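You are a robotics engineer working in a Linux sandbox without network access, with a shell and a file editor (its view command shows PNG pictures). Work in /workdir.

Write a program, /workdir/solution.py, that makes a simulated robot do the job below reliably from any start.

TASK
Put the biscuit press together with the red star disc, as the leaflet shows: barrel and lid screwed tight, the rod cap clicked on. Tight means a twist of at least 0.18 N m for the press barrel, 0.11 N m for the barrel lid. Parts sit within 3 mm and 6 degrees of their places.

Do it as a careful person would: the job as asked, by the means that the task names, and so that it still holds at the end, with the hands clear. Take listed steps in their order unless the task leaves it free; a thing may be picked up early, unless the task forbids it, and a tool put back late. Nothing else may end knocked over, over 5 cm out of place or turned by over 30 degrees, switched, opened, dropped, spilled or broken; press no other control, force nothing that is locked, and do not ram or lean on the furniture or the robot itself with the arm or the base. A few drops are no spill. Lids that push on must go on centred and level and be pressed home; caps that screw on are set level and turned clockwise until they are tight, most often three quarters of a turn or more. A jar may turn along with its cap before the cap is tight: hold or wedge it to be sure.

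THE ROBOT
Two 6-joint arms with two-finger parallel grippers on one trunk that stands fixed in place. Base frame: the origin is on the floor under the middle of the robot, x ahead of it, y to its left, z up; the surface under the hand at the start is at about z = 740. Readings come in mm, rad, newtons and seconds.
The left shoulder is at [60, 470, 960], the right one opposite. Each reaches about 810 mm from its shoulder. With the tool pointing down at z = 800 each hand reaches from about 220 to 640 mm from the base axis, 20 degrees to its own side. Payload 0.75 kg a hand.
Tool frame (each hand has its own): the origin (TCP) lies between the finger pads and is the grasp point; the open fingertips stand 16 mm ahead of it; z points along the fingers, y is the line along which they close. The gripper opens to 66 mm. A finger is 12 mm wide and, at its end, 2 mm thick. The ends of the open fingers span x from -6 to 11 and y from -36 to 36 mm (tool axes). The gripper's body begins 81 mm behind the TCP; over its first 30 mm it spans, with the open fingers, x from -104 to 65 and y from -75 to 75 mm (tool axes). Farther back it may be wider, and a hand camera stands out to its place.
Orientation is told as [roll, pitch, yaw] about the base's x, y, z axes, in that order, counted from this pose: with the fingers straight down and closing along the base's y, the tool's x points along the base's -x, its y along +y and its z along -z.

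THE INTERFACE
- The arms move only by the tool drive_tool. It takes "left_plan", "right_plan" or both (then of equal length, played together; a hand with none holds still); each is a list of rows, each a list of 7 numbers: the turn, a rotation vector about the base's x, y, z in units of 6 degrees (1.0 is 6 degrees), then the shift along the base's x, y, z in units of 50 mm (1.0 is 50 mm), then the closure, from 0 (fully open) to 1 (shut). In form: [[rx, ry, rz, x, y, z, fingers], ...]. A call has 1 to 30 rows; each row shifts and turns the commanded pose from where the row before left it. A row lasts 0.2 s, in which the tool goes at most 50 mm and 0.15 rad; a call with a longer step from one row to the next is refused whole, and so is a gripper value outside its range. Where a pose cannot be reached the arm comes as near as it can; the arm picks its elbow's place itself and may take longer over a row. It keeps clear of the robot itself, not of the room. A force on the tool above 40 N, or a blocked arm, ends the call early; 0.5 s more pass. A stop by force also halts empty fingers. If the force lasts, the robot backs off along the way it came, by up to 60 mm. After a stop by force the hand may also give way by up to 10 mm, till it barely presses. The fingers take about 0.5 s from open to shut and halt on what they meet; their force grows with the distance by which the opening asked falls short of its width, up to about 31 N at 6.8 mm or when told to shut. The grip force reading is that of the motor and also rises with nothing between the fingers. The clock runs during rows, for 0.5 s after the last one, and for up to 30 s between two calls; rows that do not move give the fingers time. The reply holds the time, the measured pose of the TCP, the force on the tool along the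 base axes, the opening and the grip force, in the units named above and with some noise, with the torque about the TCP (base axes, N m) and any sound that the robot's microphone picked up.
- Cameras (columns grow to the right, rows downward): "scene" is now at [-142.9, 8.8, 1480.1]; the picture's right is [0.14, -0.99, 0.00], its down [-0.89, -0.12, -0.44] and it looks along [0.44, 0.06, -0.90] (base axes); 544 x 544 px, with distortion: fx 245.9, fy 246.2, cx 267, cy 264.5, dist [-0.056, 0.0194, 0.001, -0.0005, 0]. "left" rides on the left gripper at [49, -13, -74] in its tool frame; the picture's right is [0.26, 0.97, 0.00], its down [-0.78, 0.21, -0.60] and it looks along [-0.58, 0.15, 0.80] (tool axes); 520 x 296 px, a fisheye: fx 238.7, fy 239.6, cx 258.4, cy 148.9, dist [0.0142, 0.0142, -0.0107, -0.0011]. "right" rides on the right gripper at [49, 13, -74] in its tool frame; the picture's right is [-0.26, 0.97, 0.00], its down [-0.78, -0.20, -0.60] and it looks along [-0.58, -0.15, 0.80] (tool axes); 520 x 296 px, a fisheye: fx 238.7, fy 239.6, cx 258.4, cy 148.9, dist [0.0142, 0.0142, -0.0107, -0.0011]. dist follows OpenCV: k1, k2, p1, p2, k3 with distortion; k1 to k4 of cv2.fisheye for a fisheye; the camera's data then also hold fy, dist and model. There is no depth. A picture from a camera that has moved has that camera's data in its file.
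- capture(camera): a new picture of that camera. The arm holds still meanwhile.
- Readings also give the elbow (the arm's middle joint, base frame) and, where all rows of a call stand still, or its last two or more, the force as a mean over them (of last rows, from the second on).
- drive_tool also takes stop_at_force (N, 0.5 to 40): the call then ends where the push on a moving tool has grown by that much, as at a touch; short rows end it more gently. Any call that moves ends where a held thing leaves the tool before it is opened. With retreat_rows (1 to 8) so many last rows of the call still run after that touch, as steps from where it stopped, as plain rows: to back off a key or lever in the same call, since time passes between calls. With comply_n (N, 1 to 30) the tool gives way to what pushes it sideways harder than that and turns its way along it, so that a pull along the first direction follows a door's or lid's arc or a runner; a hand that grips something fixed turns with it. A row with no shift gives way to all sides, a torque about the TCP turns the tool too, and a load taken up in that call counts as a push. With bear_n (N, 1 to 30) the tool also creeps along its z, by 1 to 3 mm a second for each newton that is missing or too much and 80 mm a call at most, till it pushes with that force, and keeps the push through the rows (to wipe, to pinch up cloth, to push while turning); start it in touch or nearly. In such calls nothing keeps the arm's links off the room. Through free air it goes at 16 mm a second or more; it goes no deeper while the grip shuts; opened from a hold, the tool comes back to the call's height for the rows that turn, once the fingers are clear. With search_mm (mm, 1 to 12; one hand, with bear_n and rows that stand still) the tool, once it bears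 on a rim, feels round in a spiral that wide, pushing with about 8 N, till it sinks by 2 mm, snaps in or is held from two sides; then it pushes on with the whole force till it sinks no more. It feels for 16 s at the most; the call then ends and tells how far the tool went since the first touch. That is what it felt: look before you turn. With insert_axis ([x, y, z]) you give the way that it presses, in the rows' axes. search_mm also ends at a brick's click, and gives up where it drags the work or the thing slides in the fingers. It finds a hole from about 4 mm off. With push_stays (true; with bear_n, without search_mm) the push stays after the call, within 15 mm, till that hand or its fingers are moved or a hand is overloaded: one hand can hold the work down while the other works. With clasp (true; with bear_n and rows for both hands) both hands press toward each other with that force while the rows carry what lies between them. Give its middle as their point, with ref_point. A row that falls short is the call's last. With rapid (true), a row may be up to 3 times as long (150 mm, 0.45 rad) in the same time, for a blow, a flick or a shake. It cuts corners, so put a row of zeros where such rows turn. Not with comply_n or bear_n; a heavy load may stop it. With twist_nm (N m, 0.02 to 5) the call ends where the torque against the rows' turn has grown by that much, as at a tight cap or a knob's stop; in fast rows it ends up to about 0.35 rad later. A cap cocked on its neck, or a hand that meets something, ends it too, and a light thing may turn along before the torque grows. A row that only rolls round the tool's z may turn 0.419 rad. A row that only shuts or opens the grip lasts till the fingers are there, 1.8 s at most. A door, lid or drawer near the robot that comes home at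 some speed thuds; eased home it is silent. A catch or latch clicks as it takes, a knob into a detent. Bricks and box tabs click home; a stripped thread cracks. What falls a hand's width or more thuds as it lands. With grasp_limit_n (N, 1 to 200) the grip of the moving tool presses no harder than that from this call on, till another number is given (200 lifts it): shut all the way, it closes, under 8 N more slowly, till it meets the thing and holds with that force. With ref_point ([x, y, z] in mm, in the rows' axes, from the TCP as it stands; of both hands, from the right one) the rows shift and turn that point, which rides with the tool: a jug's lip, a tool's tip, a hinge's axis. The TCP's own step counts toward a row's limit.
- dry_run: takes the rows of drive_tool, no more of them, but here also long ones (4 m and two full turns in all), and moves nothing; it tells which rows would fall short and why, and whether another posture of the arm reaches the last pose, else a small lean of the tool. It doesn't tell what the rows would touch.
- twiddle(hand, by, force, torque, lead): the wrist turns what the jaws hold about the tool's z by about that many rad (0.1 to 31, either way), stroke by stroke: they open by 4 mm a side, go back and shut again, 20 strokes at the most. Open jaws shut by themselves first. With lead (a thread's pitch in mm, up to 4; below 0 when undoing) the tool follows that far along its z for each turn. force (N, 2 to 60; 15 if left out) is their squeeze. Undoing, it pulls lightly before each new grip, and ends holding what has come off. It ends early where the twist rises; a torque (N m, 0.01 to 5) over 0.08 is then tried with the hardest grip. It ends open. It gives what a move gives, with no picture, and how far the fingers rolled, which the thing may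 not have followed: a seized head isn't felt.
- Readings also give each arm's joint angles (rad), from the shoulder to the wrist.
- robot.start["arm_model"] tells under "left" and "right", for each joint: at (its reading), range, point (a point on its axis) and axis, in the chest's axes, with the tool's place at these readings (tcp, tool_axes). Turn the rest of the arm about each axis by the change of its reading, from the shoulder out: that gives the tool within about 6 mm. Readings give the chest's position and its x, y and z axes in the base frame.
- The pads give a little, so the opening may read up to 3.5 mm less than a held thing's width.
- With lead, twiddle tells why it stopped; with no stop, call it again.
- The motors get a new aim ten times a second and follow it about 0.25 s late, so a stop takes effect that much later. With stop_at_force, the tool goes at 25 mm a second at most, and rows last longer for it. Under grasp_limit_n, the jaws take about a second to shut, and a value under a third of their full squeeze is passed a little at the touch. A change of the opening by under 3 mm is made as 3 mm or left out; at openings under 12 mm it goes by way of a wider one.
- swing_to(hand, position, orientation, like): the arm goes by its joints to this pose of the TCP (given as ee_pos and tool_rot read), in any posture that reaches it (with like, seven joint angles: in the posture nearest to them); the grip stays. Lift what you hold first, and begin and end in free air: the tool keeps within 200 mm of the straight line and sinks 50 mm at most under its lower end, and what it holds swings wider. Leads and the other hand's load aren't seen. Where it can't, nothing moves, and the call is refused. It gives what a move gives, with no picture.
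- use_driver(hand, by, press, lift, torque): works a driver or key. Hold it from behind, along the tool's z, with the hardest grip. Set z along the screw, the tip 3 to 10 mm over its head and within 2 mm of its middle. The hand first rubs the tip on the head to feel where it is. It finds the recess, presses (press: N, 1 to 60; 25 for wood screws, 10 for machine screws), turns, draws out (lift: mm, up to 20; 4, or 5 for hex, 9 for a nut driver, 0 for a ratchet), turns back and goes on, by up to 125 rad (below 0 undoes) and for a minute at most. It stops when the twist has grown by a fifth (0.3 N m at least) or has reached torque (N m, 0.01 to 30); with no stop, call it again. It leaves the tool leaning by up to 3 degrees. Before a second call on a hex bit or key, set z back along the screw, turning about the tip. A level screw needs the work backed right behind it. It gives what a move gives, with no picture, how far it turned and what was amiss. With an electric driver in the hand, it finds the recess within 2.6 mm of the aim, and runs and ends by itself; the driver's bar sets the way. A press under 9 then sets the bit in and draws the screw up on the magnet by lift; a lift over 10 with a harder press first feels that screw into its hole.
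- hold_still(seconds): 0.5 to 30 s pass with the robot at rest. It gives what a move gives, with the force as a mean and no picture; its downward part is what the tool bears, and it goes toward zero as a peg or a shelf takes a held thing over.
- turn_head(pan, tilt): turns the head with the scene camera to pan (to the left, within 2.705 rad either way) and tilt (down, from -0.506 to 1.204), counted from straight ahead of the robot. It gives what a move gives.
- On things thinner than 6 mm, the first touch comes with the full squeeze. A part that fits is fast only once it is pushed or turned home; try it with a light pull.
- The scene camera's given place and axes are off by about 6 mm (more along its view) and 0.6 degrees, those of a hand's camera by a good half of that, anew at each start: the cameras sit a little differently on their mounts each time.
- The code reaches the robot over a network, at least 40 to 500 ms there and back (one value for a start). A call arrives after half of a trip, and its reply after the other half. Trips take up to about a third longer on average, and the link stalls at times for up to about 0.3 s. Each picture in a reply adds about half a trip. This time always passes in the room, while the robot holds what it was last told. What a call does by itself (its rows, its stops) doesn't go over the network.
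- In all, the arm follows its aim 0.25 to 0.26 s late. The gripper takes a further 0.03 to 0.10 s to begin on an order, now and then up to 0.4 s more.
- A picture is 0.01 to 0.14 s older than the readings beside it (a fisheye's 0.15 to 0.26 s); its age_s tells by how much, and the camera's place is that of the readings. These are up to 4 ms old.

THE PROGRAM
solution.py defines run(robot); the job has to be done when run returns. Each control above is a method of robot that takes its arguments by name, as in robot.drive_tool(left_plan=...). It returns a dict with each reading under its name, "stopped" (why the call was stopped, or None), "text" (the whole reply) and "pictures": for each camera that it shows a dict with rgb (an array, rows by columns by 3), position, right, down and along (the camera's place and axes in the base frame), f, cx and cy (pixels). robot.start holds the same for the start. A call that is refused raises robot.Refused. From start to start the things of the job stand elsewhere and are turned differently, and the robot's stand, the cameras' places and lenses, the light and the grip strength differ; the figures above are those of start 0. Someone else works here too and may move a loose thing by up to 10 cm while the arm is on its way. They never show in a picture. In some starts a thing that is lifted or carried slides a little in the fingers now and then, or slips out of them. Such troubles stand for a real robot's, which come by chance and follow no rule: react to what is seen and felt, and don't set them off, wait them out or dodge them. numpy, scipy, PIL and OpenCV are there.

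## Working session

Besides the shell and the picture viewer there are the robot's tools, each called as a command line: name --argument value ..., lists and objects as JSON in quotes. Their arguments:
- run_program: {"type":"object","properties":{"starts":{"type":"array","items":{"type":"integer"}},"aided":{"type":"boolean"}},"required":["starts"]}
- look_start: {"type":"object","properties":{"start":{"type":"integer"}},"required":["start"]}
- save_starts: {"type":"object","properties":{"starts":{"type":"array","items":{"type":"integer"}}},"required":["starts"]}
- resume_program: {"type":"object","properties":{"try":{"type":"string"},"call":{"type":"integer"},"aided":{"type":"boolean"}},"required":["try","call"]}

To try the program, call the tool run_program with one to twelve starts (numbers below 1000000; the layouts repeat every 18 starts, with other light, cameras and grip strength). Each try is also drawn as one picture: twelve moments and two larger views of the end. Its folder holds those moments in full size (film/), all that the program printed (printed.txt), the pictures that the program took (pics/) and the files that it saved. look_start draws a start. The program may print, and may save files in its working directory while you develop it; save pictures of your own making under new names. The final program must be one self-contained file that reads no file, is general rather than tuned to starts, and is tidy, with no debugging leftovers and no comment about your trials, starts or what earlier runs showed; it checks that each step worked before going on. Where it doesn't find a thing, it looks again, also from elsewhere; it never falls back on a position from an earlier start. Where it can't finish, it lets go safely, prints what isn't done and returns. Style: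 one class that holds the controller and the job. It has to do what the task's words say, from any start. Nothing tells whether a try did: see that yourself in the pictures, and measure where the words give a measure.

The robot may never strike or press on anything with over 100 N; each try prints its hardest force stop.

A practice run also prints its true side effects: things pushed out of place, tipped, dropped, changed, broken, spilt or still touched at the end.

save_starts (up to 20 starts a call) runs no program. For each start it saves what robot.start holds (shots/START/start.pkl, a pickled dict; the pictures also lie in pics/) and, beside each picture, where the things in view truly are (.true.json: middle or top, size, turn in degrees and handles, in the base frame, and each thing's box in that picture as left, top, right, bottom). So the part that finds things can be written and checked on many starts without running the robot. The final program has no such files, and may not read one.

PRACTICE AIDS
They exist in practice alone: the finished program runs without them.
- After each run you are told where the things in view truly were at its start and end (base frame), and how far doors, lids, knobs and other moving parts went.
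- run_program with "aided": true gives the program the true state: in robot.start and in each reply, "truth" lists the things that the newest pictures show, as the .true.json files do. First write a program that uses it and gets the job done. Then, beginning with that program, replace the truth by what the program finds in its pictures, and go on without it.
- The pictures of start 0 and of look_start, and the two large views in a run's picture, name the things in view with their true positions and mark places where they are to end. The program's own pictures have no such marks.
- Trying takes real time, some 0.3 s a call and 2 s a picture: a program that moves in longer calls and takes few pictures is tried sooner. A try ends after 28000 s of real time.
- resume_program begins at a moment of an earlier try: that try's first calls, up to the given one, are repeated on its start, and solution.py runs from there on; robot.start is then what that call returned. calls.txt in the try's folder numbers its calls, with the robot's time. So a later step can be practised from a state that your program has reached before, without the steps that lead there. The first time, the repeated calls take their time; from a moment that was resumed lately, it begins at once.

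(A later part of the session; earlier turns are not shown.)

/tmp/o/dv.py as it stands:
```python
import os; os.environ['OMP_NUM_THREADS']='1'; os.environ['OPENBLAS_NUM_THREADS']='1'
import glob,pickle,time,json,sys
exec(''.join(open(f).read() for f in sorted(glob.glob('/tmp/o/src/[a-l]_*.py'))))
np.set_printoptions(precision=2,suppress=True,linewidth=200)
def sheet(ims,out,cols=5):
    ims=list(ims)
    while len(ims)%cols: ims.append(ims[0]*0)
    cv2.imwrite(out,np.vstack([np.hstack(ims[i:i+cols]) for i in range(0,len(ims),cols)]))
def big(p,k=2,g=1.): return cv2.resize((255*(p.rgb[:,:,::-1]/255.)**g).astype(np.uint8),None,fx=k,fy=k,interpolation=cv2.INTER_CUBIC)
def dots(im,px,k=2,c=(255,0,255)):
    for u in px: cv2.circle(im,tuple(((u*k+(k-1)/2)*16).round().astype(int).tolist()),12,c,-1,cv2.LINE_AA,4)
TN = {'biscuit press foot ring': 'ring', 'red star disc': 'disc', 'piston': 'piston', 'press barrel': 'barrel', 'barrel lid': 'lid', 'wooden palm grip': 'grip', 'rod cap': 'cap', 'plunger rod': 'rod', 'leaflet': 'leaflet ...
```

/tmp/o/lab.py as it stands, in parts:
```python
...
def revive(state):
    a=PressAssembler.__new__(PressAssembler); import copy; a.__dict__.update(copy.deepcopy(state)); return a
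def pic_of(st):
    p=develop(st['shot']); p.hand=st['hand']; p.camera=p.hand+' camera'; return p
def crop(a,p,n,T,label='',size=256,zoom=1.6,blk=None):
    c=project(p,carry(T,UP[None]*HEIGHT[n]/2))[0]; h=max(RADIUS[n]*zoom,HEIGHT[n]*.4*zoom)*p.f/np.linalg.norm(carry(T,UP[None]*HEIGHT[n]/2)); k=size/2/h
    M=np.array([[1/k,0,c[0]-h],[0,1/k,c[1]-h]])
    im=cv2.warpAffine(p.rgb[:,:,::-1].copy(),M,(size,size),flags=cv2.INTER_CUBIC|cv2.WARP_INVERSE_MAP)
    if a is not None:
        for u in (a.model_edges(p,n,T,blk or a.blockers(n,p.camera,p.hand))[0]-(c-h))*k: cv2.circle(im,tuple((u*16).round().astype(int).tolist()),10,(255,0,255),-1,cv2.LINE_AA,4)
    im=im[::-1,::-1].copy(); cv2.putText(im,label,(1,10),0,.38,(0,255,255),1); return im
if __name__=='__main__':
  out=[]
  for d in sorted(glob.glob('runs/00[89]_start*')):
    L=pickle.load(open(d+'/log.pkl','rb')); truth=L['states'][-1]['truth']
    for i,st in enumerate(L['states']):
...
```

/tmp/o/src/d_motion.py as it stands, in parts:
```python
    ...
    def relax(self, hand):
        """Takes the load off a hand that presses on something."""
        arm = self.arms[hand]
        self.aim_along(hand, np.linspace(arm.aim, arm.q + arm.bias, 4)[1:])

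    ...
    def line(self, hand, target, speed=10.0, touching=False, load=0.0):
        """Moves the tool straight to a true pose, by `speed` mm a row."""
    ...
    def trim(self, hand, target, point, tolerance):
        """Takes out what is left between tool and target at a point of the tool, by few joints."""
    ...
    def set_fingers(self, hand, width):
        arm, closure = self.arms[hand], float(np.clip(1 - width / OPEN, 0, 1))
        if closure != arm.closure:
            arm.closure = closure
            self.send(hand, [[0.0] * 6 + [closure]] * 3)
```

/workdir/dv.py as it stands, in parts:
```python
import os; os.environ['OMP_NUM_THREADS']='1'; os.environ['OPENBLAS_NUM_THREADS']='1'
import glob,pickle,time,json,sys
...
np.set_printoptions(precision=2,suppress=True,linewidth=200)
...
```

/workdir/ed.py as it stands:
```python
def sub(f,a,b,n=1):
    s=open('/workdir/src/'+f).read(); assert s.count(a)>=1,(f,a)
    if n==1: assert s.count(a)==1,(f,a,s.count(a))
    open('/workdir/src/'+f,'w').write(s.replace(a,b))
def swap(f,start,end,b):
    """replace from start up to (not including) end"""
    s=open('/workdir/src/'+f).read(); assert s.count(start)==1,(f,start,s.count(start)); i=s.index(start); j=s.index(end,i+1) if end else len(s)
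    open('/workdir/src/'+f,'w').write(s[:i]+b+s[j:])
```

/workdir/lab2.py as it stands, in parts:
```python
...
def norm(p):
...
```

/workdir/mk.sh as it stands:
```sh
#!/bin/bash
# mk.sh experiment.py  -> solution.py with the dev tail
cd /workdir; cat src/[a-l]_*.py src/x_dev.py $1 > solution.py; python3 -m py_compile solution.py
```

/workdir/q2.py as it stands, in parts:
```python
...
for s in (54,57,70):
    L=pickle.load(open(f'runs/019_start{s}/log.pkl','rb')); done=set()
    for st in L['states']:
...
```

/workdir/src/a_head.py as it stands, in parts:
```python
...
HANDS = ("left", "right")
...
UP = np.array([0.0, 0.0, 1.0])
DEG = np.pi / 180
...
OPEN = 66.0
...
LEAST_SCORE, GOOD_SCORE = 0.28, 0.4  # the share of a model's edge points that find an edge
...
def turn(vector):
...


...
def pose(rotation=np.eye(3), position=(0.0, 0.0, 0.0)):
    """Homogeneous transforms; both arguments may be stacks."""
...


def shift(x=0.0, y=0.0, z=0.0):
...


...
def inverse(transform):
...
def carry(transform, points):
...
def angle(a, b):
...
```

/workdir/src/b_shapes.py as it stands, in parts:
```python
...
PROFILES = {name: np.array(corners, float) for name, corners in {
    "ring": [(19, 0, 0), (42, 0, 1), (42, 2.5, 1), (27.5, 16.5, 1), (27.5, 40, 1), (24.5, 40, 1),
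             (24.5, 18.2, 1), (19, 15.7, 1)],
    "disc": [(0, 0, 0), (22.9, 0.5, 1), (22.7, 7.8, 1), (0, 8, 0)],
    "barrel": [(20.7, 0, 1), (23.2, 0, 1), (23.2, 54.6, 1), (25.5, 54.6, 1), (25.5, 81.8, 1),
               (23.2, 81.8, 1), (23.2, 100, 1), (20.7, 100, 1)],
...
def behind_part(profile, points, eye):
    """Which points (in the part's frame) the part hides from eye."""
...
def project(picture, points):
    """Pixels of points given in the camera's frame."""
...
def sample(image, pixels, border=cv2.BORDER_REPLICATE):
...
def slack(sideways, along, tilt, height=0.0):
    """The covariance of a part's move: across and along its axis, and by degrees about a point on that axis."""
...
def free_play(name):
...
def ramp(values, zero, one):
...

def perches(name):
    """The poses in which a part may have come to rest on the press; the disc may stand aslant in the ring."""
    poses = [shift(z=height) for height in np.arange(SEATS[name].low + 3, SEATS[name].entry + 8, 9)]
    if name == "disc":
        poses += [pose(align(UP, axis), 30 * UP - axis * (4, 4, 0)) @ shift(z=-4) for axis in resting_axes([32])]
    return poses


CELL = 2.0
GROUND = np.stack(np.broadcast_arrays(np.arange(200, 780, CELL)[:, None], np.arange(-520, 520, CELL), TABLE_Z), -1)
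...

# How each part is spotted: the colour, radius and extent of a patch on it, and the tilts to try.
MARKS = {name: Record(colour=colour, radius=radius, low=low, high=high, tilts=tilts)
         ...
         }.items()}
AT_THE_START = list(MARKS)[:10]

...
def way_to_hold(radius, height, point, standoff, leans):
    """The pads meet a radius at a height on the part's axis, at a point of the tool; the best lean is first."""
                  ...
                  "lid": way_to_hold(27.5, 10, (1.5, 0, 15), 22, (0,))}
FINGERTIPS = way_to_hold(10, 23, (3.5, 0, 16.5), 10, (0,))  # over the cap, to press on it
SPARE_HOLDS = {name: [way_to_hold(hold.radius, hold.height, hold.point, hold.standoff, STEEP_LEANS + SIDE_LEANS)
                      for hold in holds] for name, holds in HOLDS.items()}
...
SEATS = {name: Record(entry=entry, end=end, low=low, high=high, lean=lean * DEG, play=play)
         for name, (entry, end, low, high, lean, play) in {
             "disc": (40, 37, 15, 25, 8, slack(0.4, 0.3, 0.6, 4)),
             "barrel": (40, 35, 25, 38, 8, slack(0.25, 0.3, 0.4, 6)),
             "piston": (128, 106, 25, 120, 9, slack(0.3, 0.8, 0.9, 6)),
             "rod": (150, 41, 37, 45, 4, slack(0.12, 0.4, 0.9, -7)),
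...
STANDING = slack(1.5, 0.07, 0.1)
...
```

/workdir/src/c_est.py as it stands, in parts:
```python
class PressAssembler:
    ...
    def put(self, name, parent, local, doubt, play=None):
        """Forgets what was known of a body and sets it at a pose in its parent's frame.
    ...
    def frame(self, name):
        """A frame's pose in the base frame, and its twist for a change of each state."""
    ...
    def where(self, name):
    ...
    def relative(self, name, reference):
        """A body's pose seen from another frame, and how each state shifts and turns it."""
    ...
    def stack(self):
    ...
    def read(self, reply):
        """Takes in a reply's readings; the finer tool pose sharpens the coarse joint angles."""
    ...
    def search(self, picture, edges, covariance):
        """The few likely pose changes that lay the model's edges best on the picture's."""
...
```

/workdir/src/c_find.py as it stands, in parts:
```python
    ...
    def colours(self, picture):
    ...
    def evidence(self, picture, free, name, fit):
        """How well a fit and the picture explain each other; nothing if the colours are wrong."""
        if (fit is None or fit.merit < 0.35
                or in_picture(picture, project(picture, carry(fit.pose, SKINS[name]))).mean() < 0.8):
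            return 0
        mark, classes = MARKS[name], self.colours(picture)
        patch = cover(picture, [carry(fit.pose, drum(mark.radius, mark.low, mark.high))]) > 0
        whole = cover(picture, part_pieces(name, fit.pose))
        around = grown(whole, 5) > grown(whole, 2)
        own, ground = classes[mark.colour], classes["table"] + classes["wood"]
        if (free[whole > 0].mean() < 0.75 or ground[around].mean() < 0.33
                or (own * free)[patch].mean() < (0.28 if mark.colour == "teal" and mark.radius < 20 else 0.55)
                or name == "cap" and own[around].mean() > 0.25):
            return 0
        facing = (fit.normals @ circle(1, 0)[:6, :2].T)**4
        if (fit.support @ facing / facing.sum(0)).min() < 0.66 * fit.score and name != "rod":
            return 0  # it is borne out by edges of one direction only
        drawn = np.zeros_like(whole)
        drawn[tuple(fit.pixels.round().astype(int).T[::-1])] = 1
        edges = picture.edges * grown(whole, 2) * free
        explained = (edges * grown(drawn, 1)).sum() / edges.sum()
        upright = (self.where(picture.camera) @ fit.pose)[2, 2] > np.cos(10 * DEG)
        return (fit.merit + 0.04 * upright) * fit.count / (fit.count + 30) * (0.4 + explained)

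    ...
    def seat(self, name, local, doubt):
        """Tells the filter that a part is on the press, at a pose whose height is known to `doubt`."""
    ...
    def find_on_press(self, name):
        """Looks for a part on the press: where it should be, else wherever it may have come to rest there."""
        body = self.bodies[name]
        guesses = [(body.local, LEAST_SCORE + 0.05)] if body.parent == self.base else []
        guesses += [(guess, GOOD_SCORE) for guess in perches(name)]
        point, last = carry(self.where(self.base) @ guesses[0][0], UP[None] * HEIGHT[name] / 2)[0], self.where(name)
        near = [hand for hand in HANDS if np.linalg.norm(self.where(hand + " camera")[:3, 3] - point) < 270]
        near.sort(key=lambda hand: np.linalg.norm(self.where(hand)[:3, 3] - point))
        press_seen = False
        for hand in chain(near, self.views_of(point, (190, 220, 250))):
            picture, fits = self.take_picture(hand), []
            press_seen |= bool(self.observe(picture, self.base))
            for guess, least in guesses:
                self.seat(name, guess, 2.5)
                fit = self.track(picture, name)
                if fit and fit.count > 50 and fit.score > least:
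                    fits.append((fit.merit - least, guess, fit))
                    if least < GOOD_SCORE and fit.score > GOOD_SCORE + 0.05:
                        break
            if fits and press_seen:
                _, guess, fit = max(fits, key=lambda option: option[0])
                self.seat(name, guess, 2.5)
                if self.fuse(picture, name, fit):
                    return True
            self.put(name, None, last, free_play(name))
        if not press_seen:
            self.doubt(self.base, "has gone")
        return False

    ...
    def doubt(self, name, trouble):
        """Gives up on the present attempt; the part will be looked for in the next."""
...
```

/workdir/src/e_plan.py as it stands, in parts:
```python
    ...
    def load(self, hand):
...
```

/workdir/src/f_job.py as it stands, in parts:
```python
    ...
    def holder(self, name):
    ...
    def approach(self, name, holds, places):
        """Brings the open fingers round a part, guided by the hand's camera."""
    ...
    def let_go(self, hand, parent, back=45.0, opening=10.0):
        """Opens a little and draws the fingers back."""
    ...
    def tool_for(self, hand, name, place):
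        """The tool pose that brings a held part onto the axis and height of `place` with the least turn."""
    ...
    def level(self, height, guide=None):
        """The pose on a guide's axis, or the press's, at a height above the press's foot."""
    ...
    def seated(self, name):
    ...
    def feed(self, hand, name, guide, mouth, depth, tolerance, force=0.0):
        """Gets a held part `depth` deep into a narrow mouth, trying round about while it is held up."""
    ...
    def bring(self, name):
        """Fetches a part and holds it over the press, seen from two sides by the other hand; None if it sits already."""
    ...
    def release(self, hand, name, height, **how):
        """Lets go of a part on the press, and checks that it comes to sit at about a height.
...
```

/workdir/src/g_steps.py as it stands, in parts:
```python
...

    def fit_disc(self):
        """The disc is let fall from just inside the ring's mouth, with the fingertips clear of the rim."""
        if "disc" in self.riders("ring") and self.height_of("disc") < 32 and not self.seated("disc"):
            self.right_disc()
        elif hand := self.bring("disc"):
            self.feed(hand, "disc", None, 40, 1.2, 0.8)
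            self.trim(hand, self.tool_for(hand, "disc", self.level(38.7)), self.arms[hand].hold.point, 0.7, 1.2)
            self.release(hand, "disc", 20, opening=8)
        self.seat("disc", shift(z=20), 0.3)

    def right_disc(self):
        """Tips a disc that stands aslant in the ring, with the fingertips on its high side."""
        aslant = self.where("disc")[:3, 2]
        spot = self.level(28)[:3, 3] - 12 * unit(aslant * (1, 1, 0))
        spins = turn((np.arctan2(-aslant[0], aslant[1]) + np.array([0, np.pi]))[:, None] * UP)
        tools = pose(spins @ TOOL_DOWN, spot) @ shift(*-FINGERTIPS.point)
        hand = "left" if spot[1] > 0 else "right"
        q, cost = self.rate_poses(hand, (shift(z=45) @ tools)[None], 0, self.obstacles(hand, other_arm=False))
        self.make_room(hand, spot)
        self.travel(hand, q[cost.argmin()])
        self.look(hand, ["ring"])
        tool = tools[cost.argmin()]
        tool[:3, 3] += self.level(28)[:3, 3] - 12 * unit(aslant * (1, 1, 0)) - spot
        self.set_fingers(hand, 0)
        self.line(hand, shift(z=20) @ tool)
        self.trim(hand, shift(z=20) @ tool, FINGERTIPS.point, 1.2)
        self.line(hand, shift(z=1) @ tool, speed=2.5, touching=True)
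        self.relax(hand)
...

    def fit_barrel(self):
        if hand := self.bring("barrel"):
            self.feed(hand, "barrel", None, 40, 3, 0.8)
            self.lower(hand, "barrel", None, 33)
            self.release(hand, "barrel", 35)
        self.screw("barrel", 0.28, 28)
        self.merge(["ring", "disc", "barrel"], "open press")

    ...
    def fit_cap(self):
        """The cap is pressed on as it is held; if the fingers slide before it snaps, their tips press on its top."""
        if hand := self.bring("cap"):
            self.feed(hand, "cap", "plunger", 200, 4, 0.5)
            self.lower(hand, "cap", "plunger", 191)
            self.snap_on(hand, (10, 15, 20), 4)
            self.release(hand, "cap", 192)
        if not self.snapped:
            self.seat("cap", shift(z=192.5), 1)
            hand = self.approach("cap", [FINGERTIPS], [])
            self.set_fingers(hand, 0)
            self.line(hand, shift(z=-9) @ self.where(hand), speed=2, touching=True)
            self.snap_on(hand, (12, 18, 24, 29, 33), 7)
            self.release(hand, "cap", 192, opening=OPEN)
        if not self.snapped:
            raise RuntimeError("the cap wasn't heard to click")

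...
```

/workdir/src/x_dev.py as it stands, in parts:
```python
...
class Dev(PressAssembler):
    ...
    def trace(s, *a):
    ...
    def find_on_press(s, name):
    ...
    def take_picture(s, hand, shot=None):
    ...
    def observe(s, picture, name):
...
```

View /workdir/v/m.png

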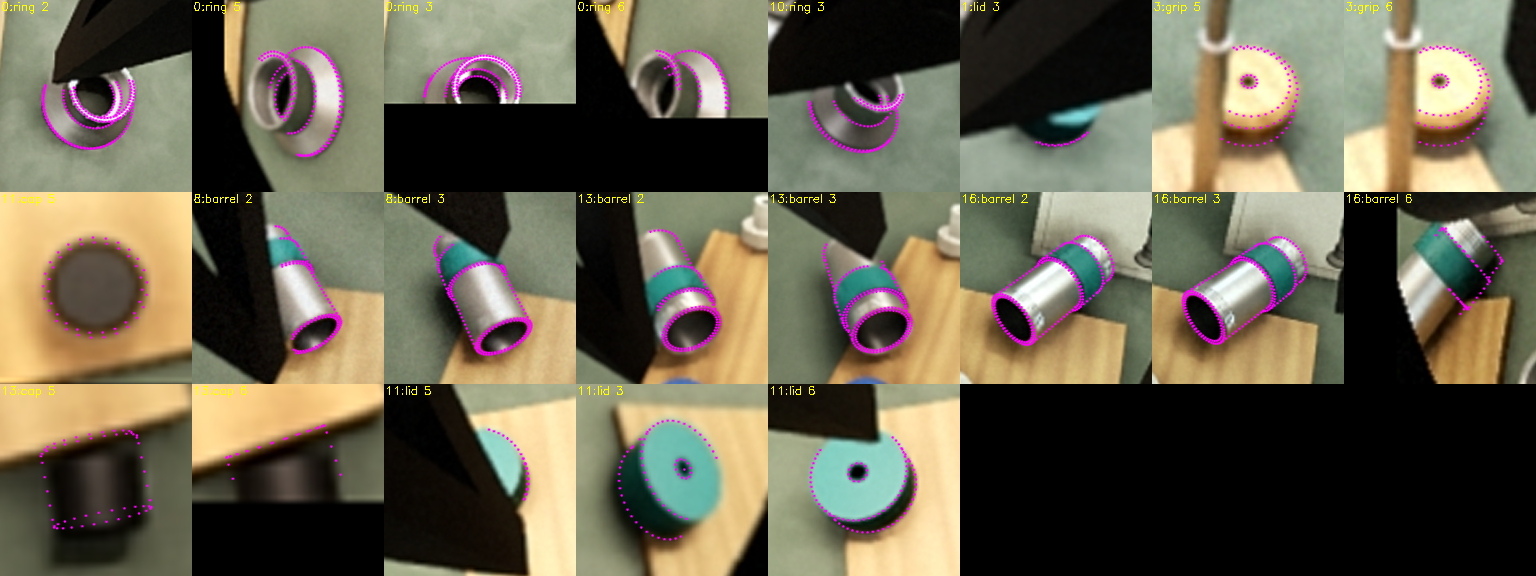

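```bash
cd /workdir && python3 - <<'EOF'
from ed import *
swap('b_shapes.py','# How each part is spotted','AT_THE_START','''# How each part is spotted: the colour of a patch on it, the share of the patch that shows it, the patch's
# radius and extent, and the tilts to try.
MARKS = {name: Record(colour=colour, share=share, radius=radius, low=low, high=high, tilts=tilts)
         for name, (colour, share, radius, low, high, tilts) in {
             "disc": ("red", 0.55, 22, 0, 8, (0,)),
             "blue disc": ("blue", 0.55, 22, 0, 8, (0,)),
             "yellow disc": ("yellow", 0.55, 22, 0, 8, (0,)),
             "barrel": ("teal", 0.28, 19, 60, 77, (90, 0, 180)),
             "lid": ("teal", 0.55, 26, 0, 20, (0, 18, 180)),
             "ring": ("metal", 0.5, 30, 0, 36, (0,)),
             "piston": ("white", 0.55, 16, 2, 22, (0, 22, 105, 180)),
             "racked rod": ("brown", 0.55, 10, 0, 28, (0,)),
             "grip": ("wood", 0.55, 21, 2, 24, (0, 26)),
             "cap": ("black", 0.45, 9, 1, 15, (0, 28, 90)),
             "rod": ("metal", 0.55, 4, 20, 120, (90, 0)),
             "open press": ("teal", 0.28, 19, 88, 105, (0,)),
             "closed press": ("teal", 0.55, 24, 116, 136, (0,)),
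         }.items()}
''')
sub('c_find.py','''                or (own * free)[patch].mean() < (0.28 if mark.colour == "teal" and mark.radius < 20 else 0.55)
                or name == "cap" and own[around].mean() > 0.25):''','''                or (own * free)[patch].mean() < mark.share or name == "cap" and own[around].mean() > 0.25):''')
EOF
for s in 54 55 56 57 58 60 61 62 63 67 68 70; do echo "== $s"; grep -nE "confirm disc" runs/019_start$s/log.txt | head -3; done; grep -B6 -A3 "confirm disc" runs/019_start62/log.txt | head -40
```

```text
== 54
60:#71 t154 confirm disc 20 [[ 0.  -0.   1. ]
== 55
56:#69 t145 confirm disc 20 [[ 0.   0.   1. ]
== 56
57:#68 t144 confirm disc 20 [[ 0.   0.   1. ]
== 57
56:#64 t160 confirm disc 20 [[ 0.   0.   1. ]
== 58
69:#96 t210 confirm disc 20 [[ 0.   0.   1. ]
== 60
53:#45 t108 confirm disc 20 [[ 0.   0.   1. ]
== 61
57:#71 t162 confirm disc 20 [[ 0.  -0.   1. ]
== 62
61:#76 t188 confirm disc 20 [[ 0.   0.   1. ]
== 63
45:#44 t117 confirm disc 20 [[ 0.  -0.   1. ]
== 67
60:#74 t191 confirm disc 20 [[-0.  -0.   1. ]
== 68
57:#71 t171 confirm disc 20 [[ 0.  -0.   1. ]
== 70
55:#64 t134 confirm disc 20 [[-0.  -0.   1. ]
#64 t170 miss [-1.2  1.   4.5] 0.34
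#68 t176 r ring 0.40/363 d2.0,1.1 s21 | disc 0.45/53 d0.5,2.5 s1
#69 t176 l ring 0.42/441 d1.2,0.1 s0 | disc 0.55/147 d0.9,1.0 s10
#69 t176 miss [ 0.7  0.7 -1.3] 0.34
#72 t182 sank disc 40 [-1.5  0.4 37.3] [-2.0, 3.0, 0.8] [('disc', [308.0, 2.0, 781.0], 1, -103.0), ('ring', [309.0, 1.0, 760.0], 0, -39.0)]
#76 t188 l ring 0.58/535 d5.5,0.1 s53 | disc 0.32/131 d0.0,0.0 s0
#76 t188 confirm disc 20 [[ 0.   0.   1. ]
 [ 1.9  0.5 25.9]]
#76 t188 SETBACK fit_disc the disc doesn't sit right
#76 t188 plan disc left cost 0.8 lean 0 h 5.2 w 66.0 [-1.1  0.8  1.1  0.   1.3 -0.9]
```

```bash
cd /workdir && cat > q4.py <<'EOF'
exec(open('lab.py').read().split("if __name__")[0])
import re
def patch(a):
    for n,b in a.bodies.items():
        if np.isscalar(b.play): b.play = STANDING if n in ('ring','open press','closed press','socket') else free_play(n)
    a.base_placed=True; a.trace=lambda *x:None; a.views_of=lambda *x:iter(())
    return a
if __name__=='__main__':
  ims=[]
  for s in (54,55,56,57,58,60,61,62,63,67,68,70):
    d=f'runs/019_start{s}'; L=pickle.load(open(d+'/log.pkl','rb'))
    n=int(re.search(r'#(\d+) t\d+ confirm disc',open(d+'/log.txt').read()).group(1))
    st=next(x for x in L['states'] if x['n']==n); a=patch(revive(st['state'])); p=pic_of(st)
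    a.take_picture=lambda h:p if h==p.hand else 1/0
    a.put('disc','ring',shift(z=20),SEATS['disc'].play)
    tr=a.track; res=[]
    def track(pic,name):
        f=tr(pic,name)
        if name=='disc' and f: 
            T=inverse(a.where('ring'))@a.where(pic.camera)@f.pose
            res.append(f"{f.score:.2f}/{f.count} z{T[2,3]:.0f} t{angle(T[:3,2],UP)/DEG:.0f}")
        return f
    a.track=track
    try: r=a.find_on_press('disc')
    except ZeroDivisionError: r=None
    T=a.relative('disc','ring')[0]
    print(s,r,a.seated('disc'),T[:3,3],'%.1f'%(angle(T[:3,2],UP)/DEG),st['truth']['disc']['centre'],st['truth']['disc']['tilt'],res)
    ims.append(crop(a,p,'disc',a.relative('disc',p.camera)[0],f'{s}',256,2.0))
  sheet(ims,'v/m.png',6)
EOF
python3 q4.py
```

```text
54 True True [-0.64 -1.11 18.23] 0.4 [304.0, 33.0, 764.0] 0 ['0.49/81 z18 t4']
55 True True [ 0.15  0.22 17.09] 1.1 [314.0, 8.0, 764.0] 0 ['0.66/102 z13 t3']
56 True True [ 0.44  0.76 18.71] 1.4 [354.0, 2.0, 764.0] 0 ['0.55/98 z16 t5']
57 True True [ 0.22 -0.83 18.02] 0.8 [302.0, -3.0, 764.0] 0 ['0.61/76 z14 t3']
58 True True [-1.26  0.12 17.65] 0.2 [312.0, -5.0, 785.0] 178 ['0.47/109 z16 t3']
60 True True [ 0.1   0.05 16.88] 0.3 [312.0, -10.0, 764.0] 0 ['0.63/87 z13 t1']
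61 True True [-0.18 -0.09 19.26] 1.0 [314.0, 1.0, 764.0] 0 ['0.56/102 z19 t5']
62 True True [-0.08  0.61 18.8 ] 0.8 [314.0, 5.0, 764.0] 0 ['0.49/87 z17 t5']
63 True False [-0.26 -1.11 28.94] 3.2 [338.0, 7.0, 770.0] 33 ['0.56/128 z35 t6']
67 True True [ 0.11  0.25 17.03] 0.1 [307.0, 3.0, 764.0] 0 ['0.67/105 z14 t1']
68 True True [-0.15  0.12 19.02] 1.1 [319.0, 0.0, 764.0] 0 ['0.46/109 z18 t4']
70 True True [-0.25 -0.55 18.35] 1.3 [308.0, 3.0, 764.0] 0 ['0.61/98 z17 t4']
```

View /workdir/v/m.png

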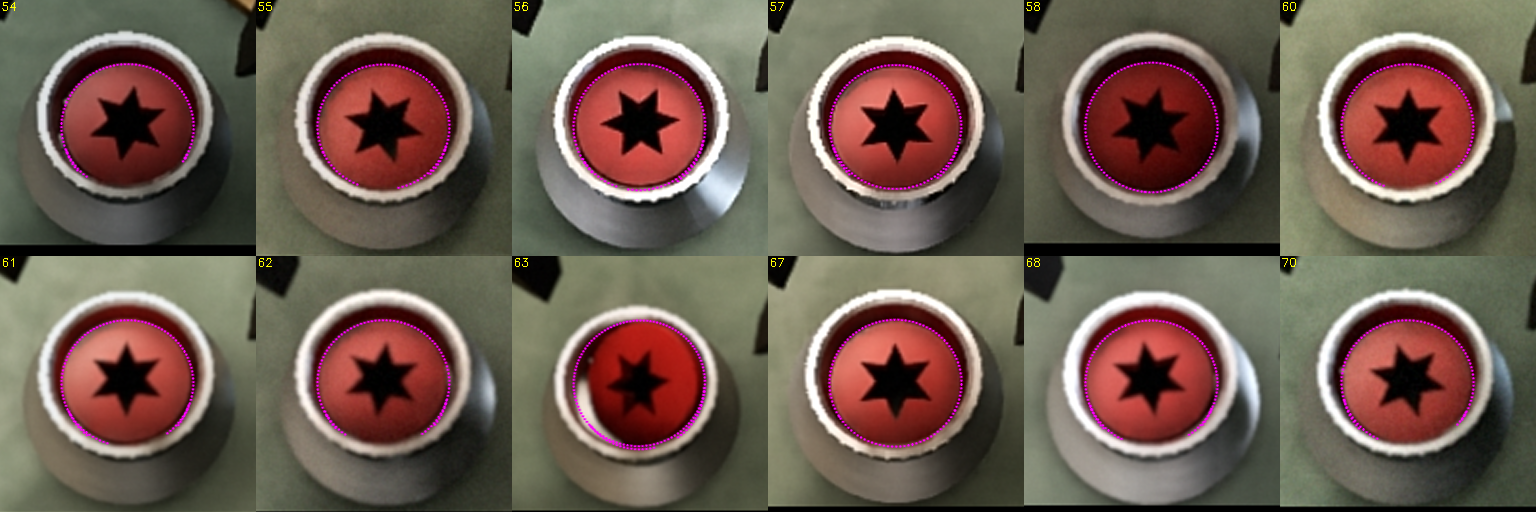

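```bash
cd /workdir && cat > q5.py <<'EOF'
exec(open('q4.py').read().split("if __name__=='__main__':\n  ims")[0])
ims=[]
for s in (54,55,56,57,58,60,61,62,63,67,68,70):
    d=f'runs/019_start{s}'; L=pickle.load(open(d+'/log.pkl','rb'))
    n=int(re.search(r'#(\d+) t\d+ confirm disc',open(d+'/log.txt').read()).group(1))
    sts=[x for x in L['states'] if x['n']==n]+([x for x in L['states'] if n<x['n']<93][::2] if s==63 else [])
    for st in sts:
        a=patch(revive(st['state'])); p=pic_of(st)
        if a.holder('disc'): continue
        a.put('disc','ring',shift(z=20),SEATS['disc'].play)
        a.observe(p,'ring')
        ring=a.relative('ring',p.camera)[0]
        g=np.stack(np.meshgrid(*[np.arange(-24,24.1,.5)]*2,[28.]),-1)[:,:,0]
        px=project(p,carry(ring,g)); cl=a.colours(p)
        vis=~behind_part(PROFILES['ring'],g.reshape(-1,3),inverse(ring)[:3,3]).reshape(g.shape[:2])
        r=np.hypot(g[...,0],g[...,1])
        rgb=sample(p.smooth,px); red=sample(cl['red'],px)
        face=np.median(rgb[...,0][vis&(r>16)&(r<20)])
        dark=(rgb[...,0]<0.4*face)&(r<17)
        c=g[dark][:,:2]; w=np.linalg.eigvalsh(np.cov(c.T))**.5 if len(c)>3 else 0
        print(s,st['n'],p.hand[0],'eye',inverse(ring)[:3,3].round(),'red %.2f'%red[vis&(r>17)&(r<21)].mean(),'star',c.mean(0),len(c)/4,w,st['truth']['disc']['tilt'])
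        im=np.clip(rgb[...,::-1],0,255).astype(np.uint8); im[~vis|(r>23)]//=3
        im=cv2.resize(im,(160,160)); cv2.putText(im,f"{s} {st['n']}",(1,10),0,.38,(0,255,255),1); ims.append(im)
sheet(ims,'v/m.png',9)
EOF
python3 q5.py
```

```text
54 71 l eye [-42. -10. 178.] red 0.97 star [-0.78 -1.35] 237.75 [4.61 4.7 ] 0
55 69 l eye [-42.  12. 182.] red 0.99 star [-1.11  0.37] 227.25 [4.51 4.57] 0
56 68 l eye [-41.  10. 183.] red 1.00 star [0.75 0.52] 235.0 [4.59 4.71] 0
57 64 l eye [  0.  46. 177.] red 0.97 star [0.03 0.24] 239.0 [4.66 4.73] 0
58 96 l eye [-20.  -5. 178.] red 1.00 star [-1.51  0.06] 227.75 [4.5  4.63] 178
60 45 l eye [-24.  35. 181.] red 1.00 star [-0.79  1.06] 223.25 [4.46 4.51] 0
61 71 l eye [-42.  -4. 176.] red 0.81 star [ 0.01 -0.02] 214.75 [4.38 4.43] 0
62 76 l eye [-44.   5. 180.] red 1.00 star [-0.33  0.66] 207.0 [4.27 4.35] 0
63 44 l eye [-37.  26. 178.] red 0.82 star [0.78 0.28] 214.0 [3.83 6.27] 33
63 53 l eye [-45.  -7. 164.] red 0.78 star [ 2.12 -0.76] 128.0 [3.05 3.77] 33
63 58 l eye [-44. -11. 131.] red 0.80 star [ 2.16 -0.56] 118.5 [3.7  5.12] 33
63 70 l eye [-67. 102. 171.] red 0.94 star [ 2.83 -3.88] 221.25 [3.7  5.16] 30
63 75 r eye [-40. -13. 136.] red 0.82 star [1.12 2.5 ] 202.0 [3.83 6.26] 30
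63 85 r eye [-44.   7. 148.] red 0.82 star [ 2.06 -0.36] 191.75 [3.68 4.63] 30
63 91 l eye [-51.  -8. 143.] red 0.81 star [ 2.76 -0.82] 116.0 [2.93 3.68] 30
67 74 l eye [ 37.   2. 180.] red 0.95 star [1.32 0.55] 231.0 [4.58 4.6 ] 0
68 71 l eye [-43.  -3. 173.] red 1.00 star [0.32 0.56] 199.25 [4.17 4.28] 0
70 64 l eye [-45.   2. 183.] red 0.98 star [-0.68 -0.85] 216.0 [4.38 4.44] 0
```

View /workdir/v/m.png

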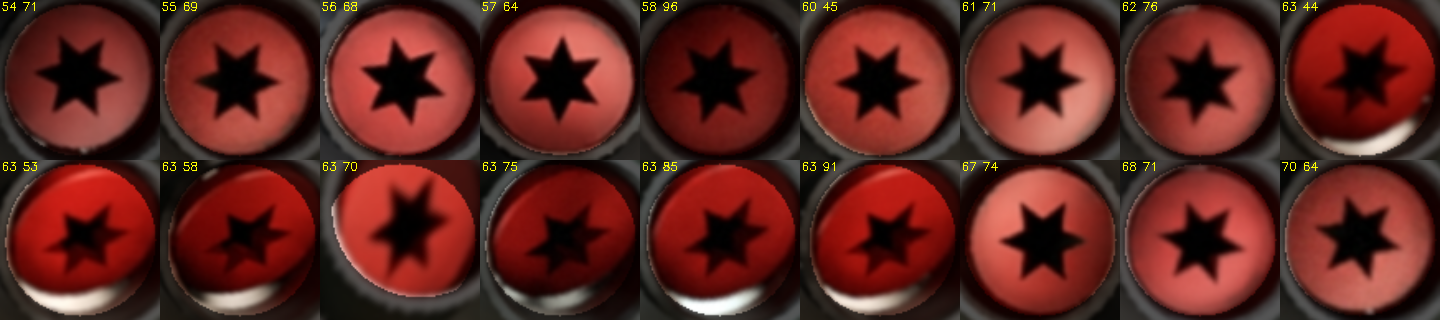

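```bash
cd /workdir && python3 - <<'EOF'
from ed import *
swap('b_shapes.py','def perches(name):','CELL = 2.0','''def squeeze_of_star(picture, ring):
    """How much longer than wide the disc's star looks on the plane of its place; `ring` is in the camera's frame."""
    face = np.stack(np.meshgrid(*[np.arange(-20, 20.1, 0.5)] * 2, [28.0]), -1)[:, :, 0]
    red = sample(picture.smooth[..., 0], project(picture, carry(ring, face)))
    around = cv2.morphologyEx(red, cv2.MORPH_CLOSE, cv2.getStructuringElement(cv2.MORPH_ELLIPSE, (37, 37)))
    darkness = ramp(red / (around + 1), 0.7, 0.5) * (np.linalg.norm(face[..., :2], axis=-1) < 17) + 1e-9
    narrow, wide = np.linalg.eigvalsh(np.cov(face[..., :2].reshape(-1, 2).T, aweights=darkness.ravel()))
    return np.sqrt(wide / narrow)


''')
sub('c_find.py','''        guesses += [(guess, GOOD_SCORE) for guess in perches(name)]
''','''        guesses += [(shift(z=z), GOOD_SCORE) for z in np.arange(SEATS[name].low + 3, SEATS[name].entry + 8, 9)]
''')
sub('b_shapes.py','"disc": (40, 37, 15, 25, 8, slack(0.4, 0.3, 0.6, 4)),','"disc": (40, 37, 12, 34, 12, slack(0.4, 0.3, 0.6, 4)),')
sub('b_shapes.py','''FINGERTIPS = way_to_hold(10, 23, (3.5, 0, 16.5), 10, (0,))  # over the cap, to press on it
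''','''OVER_THE_CAP = way_to_hold(10, 23, (3.5, 0, 16.5), 10, (0,))
OVER_THE_DISC = way_to_hold(3, 44, (3.5, 0, 16.5), 14, (0,))
''')
sub('g_steps.py','[FINGERTIPS], [])\n            self.set_fingers(hand, 0)','[OVER_THE_CAP], [])\n            self.set_fingers(hand, 0)')
swap('g_steps.py','    def fit_disc(self):','    def fit_barrel(self):','''    def fit_disc(self):
        """The disc is let fall from just inside the ring's mouth, with the fingertips clear of the rim."""
        if hand := self.bring("disc"):
            self.feed(hand, "disc", None, 40, 1.2, 0.8)
            self.trim(hand, self.tool_for(hand, "disc", self.level(38.7)), self.arms[hand].hold.point, 0.7, 1.2)
            self.release(hand, "disc", 20, opening=8)
        self.seat("disc", shift(z=20), 0.3)
        picture = self.take_picture(min(HANDS, key=lambda side: np.linalg.norm(self.relative(side, "ring")[0][:2, 3])))
        self.trace('star', squeeze_of_star(picture, self.relative("ring", picture.camera)[0]))
        if squeeze_of_star(picture, self.relative("ring", picture.camera)[0]) > 1.12:
            self.prod_disc()
            self.doubt("disc", "stands aslant in the ring")

    def prod_disc(self):
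        """Tips the disc flat with the fingertips, once lengthwise and once across."""
        hand = self.approach("ring", [OVER_THE_DISC], [])
        above, tips = self.where(hand), shift(*OVER_THE_DISC.point)
        for spin in (0, -np.sign(self.arms[hand].q[5]) * np.pi / 2):
            tool = above @ tips @ pose(turn(spin * UP)) @ inverse(tips)
            self.line(hand, tool)
            self.trim(hand, tool, OVER_THE_DISC.point, 1.2)
            self.line(hand, shift(z=-16) @ tool, speed=2.5, touching=True)
            self.relax(hand)
            self.line(hand, tool, speed=5)
        self.let_go(hand, None, opening=OPEN)

''')
EOF
cat > q5.py <<'EOF'
exec(open('q4.py').read().split("if __name__=='__main__':\n  ims")[0])
ims=[]
for s in (54,55,56,57,58,60,61,62,63,67,68,70):
    d=f'runs/019_start{s}'; L=pickle.load(open(d+'/log.pkl','rb'))
    n=int(re.search(r'#(\d+) t\d+ confirm disc',open(d+'/log.txt').read()).group(1))
    sts=[x for x in L['states'] if x['n']==n]+([x for x in L['states'] if n<x['n']<93] if s in (63,62,56,68) else [])
    out=[]
    for st in sts:
        a=patch(revive(st['state'])); p=pic_of(st)
        if a.holder('disc') or a.holder('ring'): continue
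        a.put('disc','ring',shift(z=20),SEATS['disc'].play)
        a.observe(p,'ring')
        ring=a.relative('ring',p.camera)[0]
        out.append(f"{st['n']}{p.hand[0]}:{squeeze_of_star(p,ring):.2f}({angle(inverse(ring)[:3,3]-28*UP,UP)/DEG:.0f})")
    print(s,*out)
EOF
python3 q5.py
```

```text
54 71l:1.01(16)
55 69l:1.02(16)
56 68l:1.01(15) 75l:1.01(18) 77l:1.01(24) 79l:1.00(27) 86l:1.00(21) 89r:1.00(23) 91r:1.05(24)
57 64l:1.02(17)
58 96l:1.07(8)
60 45l:1.01(15)
61 71l:1.01(16)
62 76l:1.02(16) 83l:1.02(18) 85l:1.01(23) 87l:1.01(18) 89l:1.01(19) 91l:1.30(23)
63 44l:1.70(17) 53l:1.61(18) 55l:1.62(21) 58l:1.69(24) 67l:1.58(19) 70l:1.35(41) 73r:1.61(21) 75r:1.67(21) 80r:2.01(26) 85r:1.43(20) 89l:1.37(19) 91l:1.60(24)
67 74l:1.01(14)
68 71l:1.02(17) 78l:1.01(18) 80l:1.26(21) 82l:1.02(17) 84l:1.02(18) 86l:1.01(22) 88l:1.11(23)
70 64l:1.00(16)
```

```bash
cd /workdir && python3 - <<'EOF'
from ed import *
sub('g_steps.py','picture.camera)[0]) > 1.12:','picture.camera)[0]) > 1.2:')
EOF
cat e7.py; ./mk.sh e7.py; python3 -m pyflakes solution.py 2>/dev/null | head; grep -n "FINGERTIPS\|perches\|right_disc" solution.py
```

```text
def run(robot):
    a = Dev(robot)
    try:
        a.assemble()
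    except Exception:
        note(traceback.format_exc()); print('CRASH')
    a.done()
```

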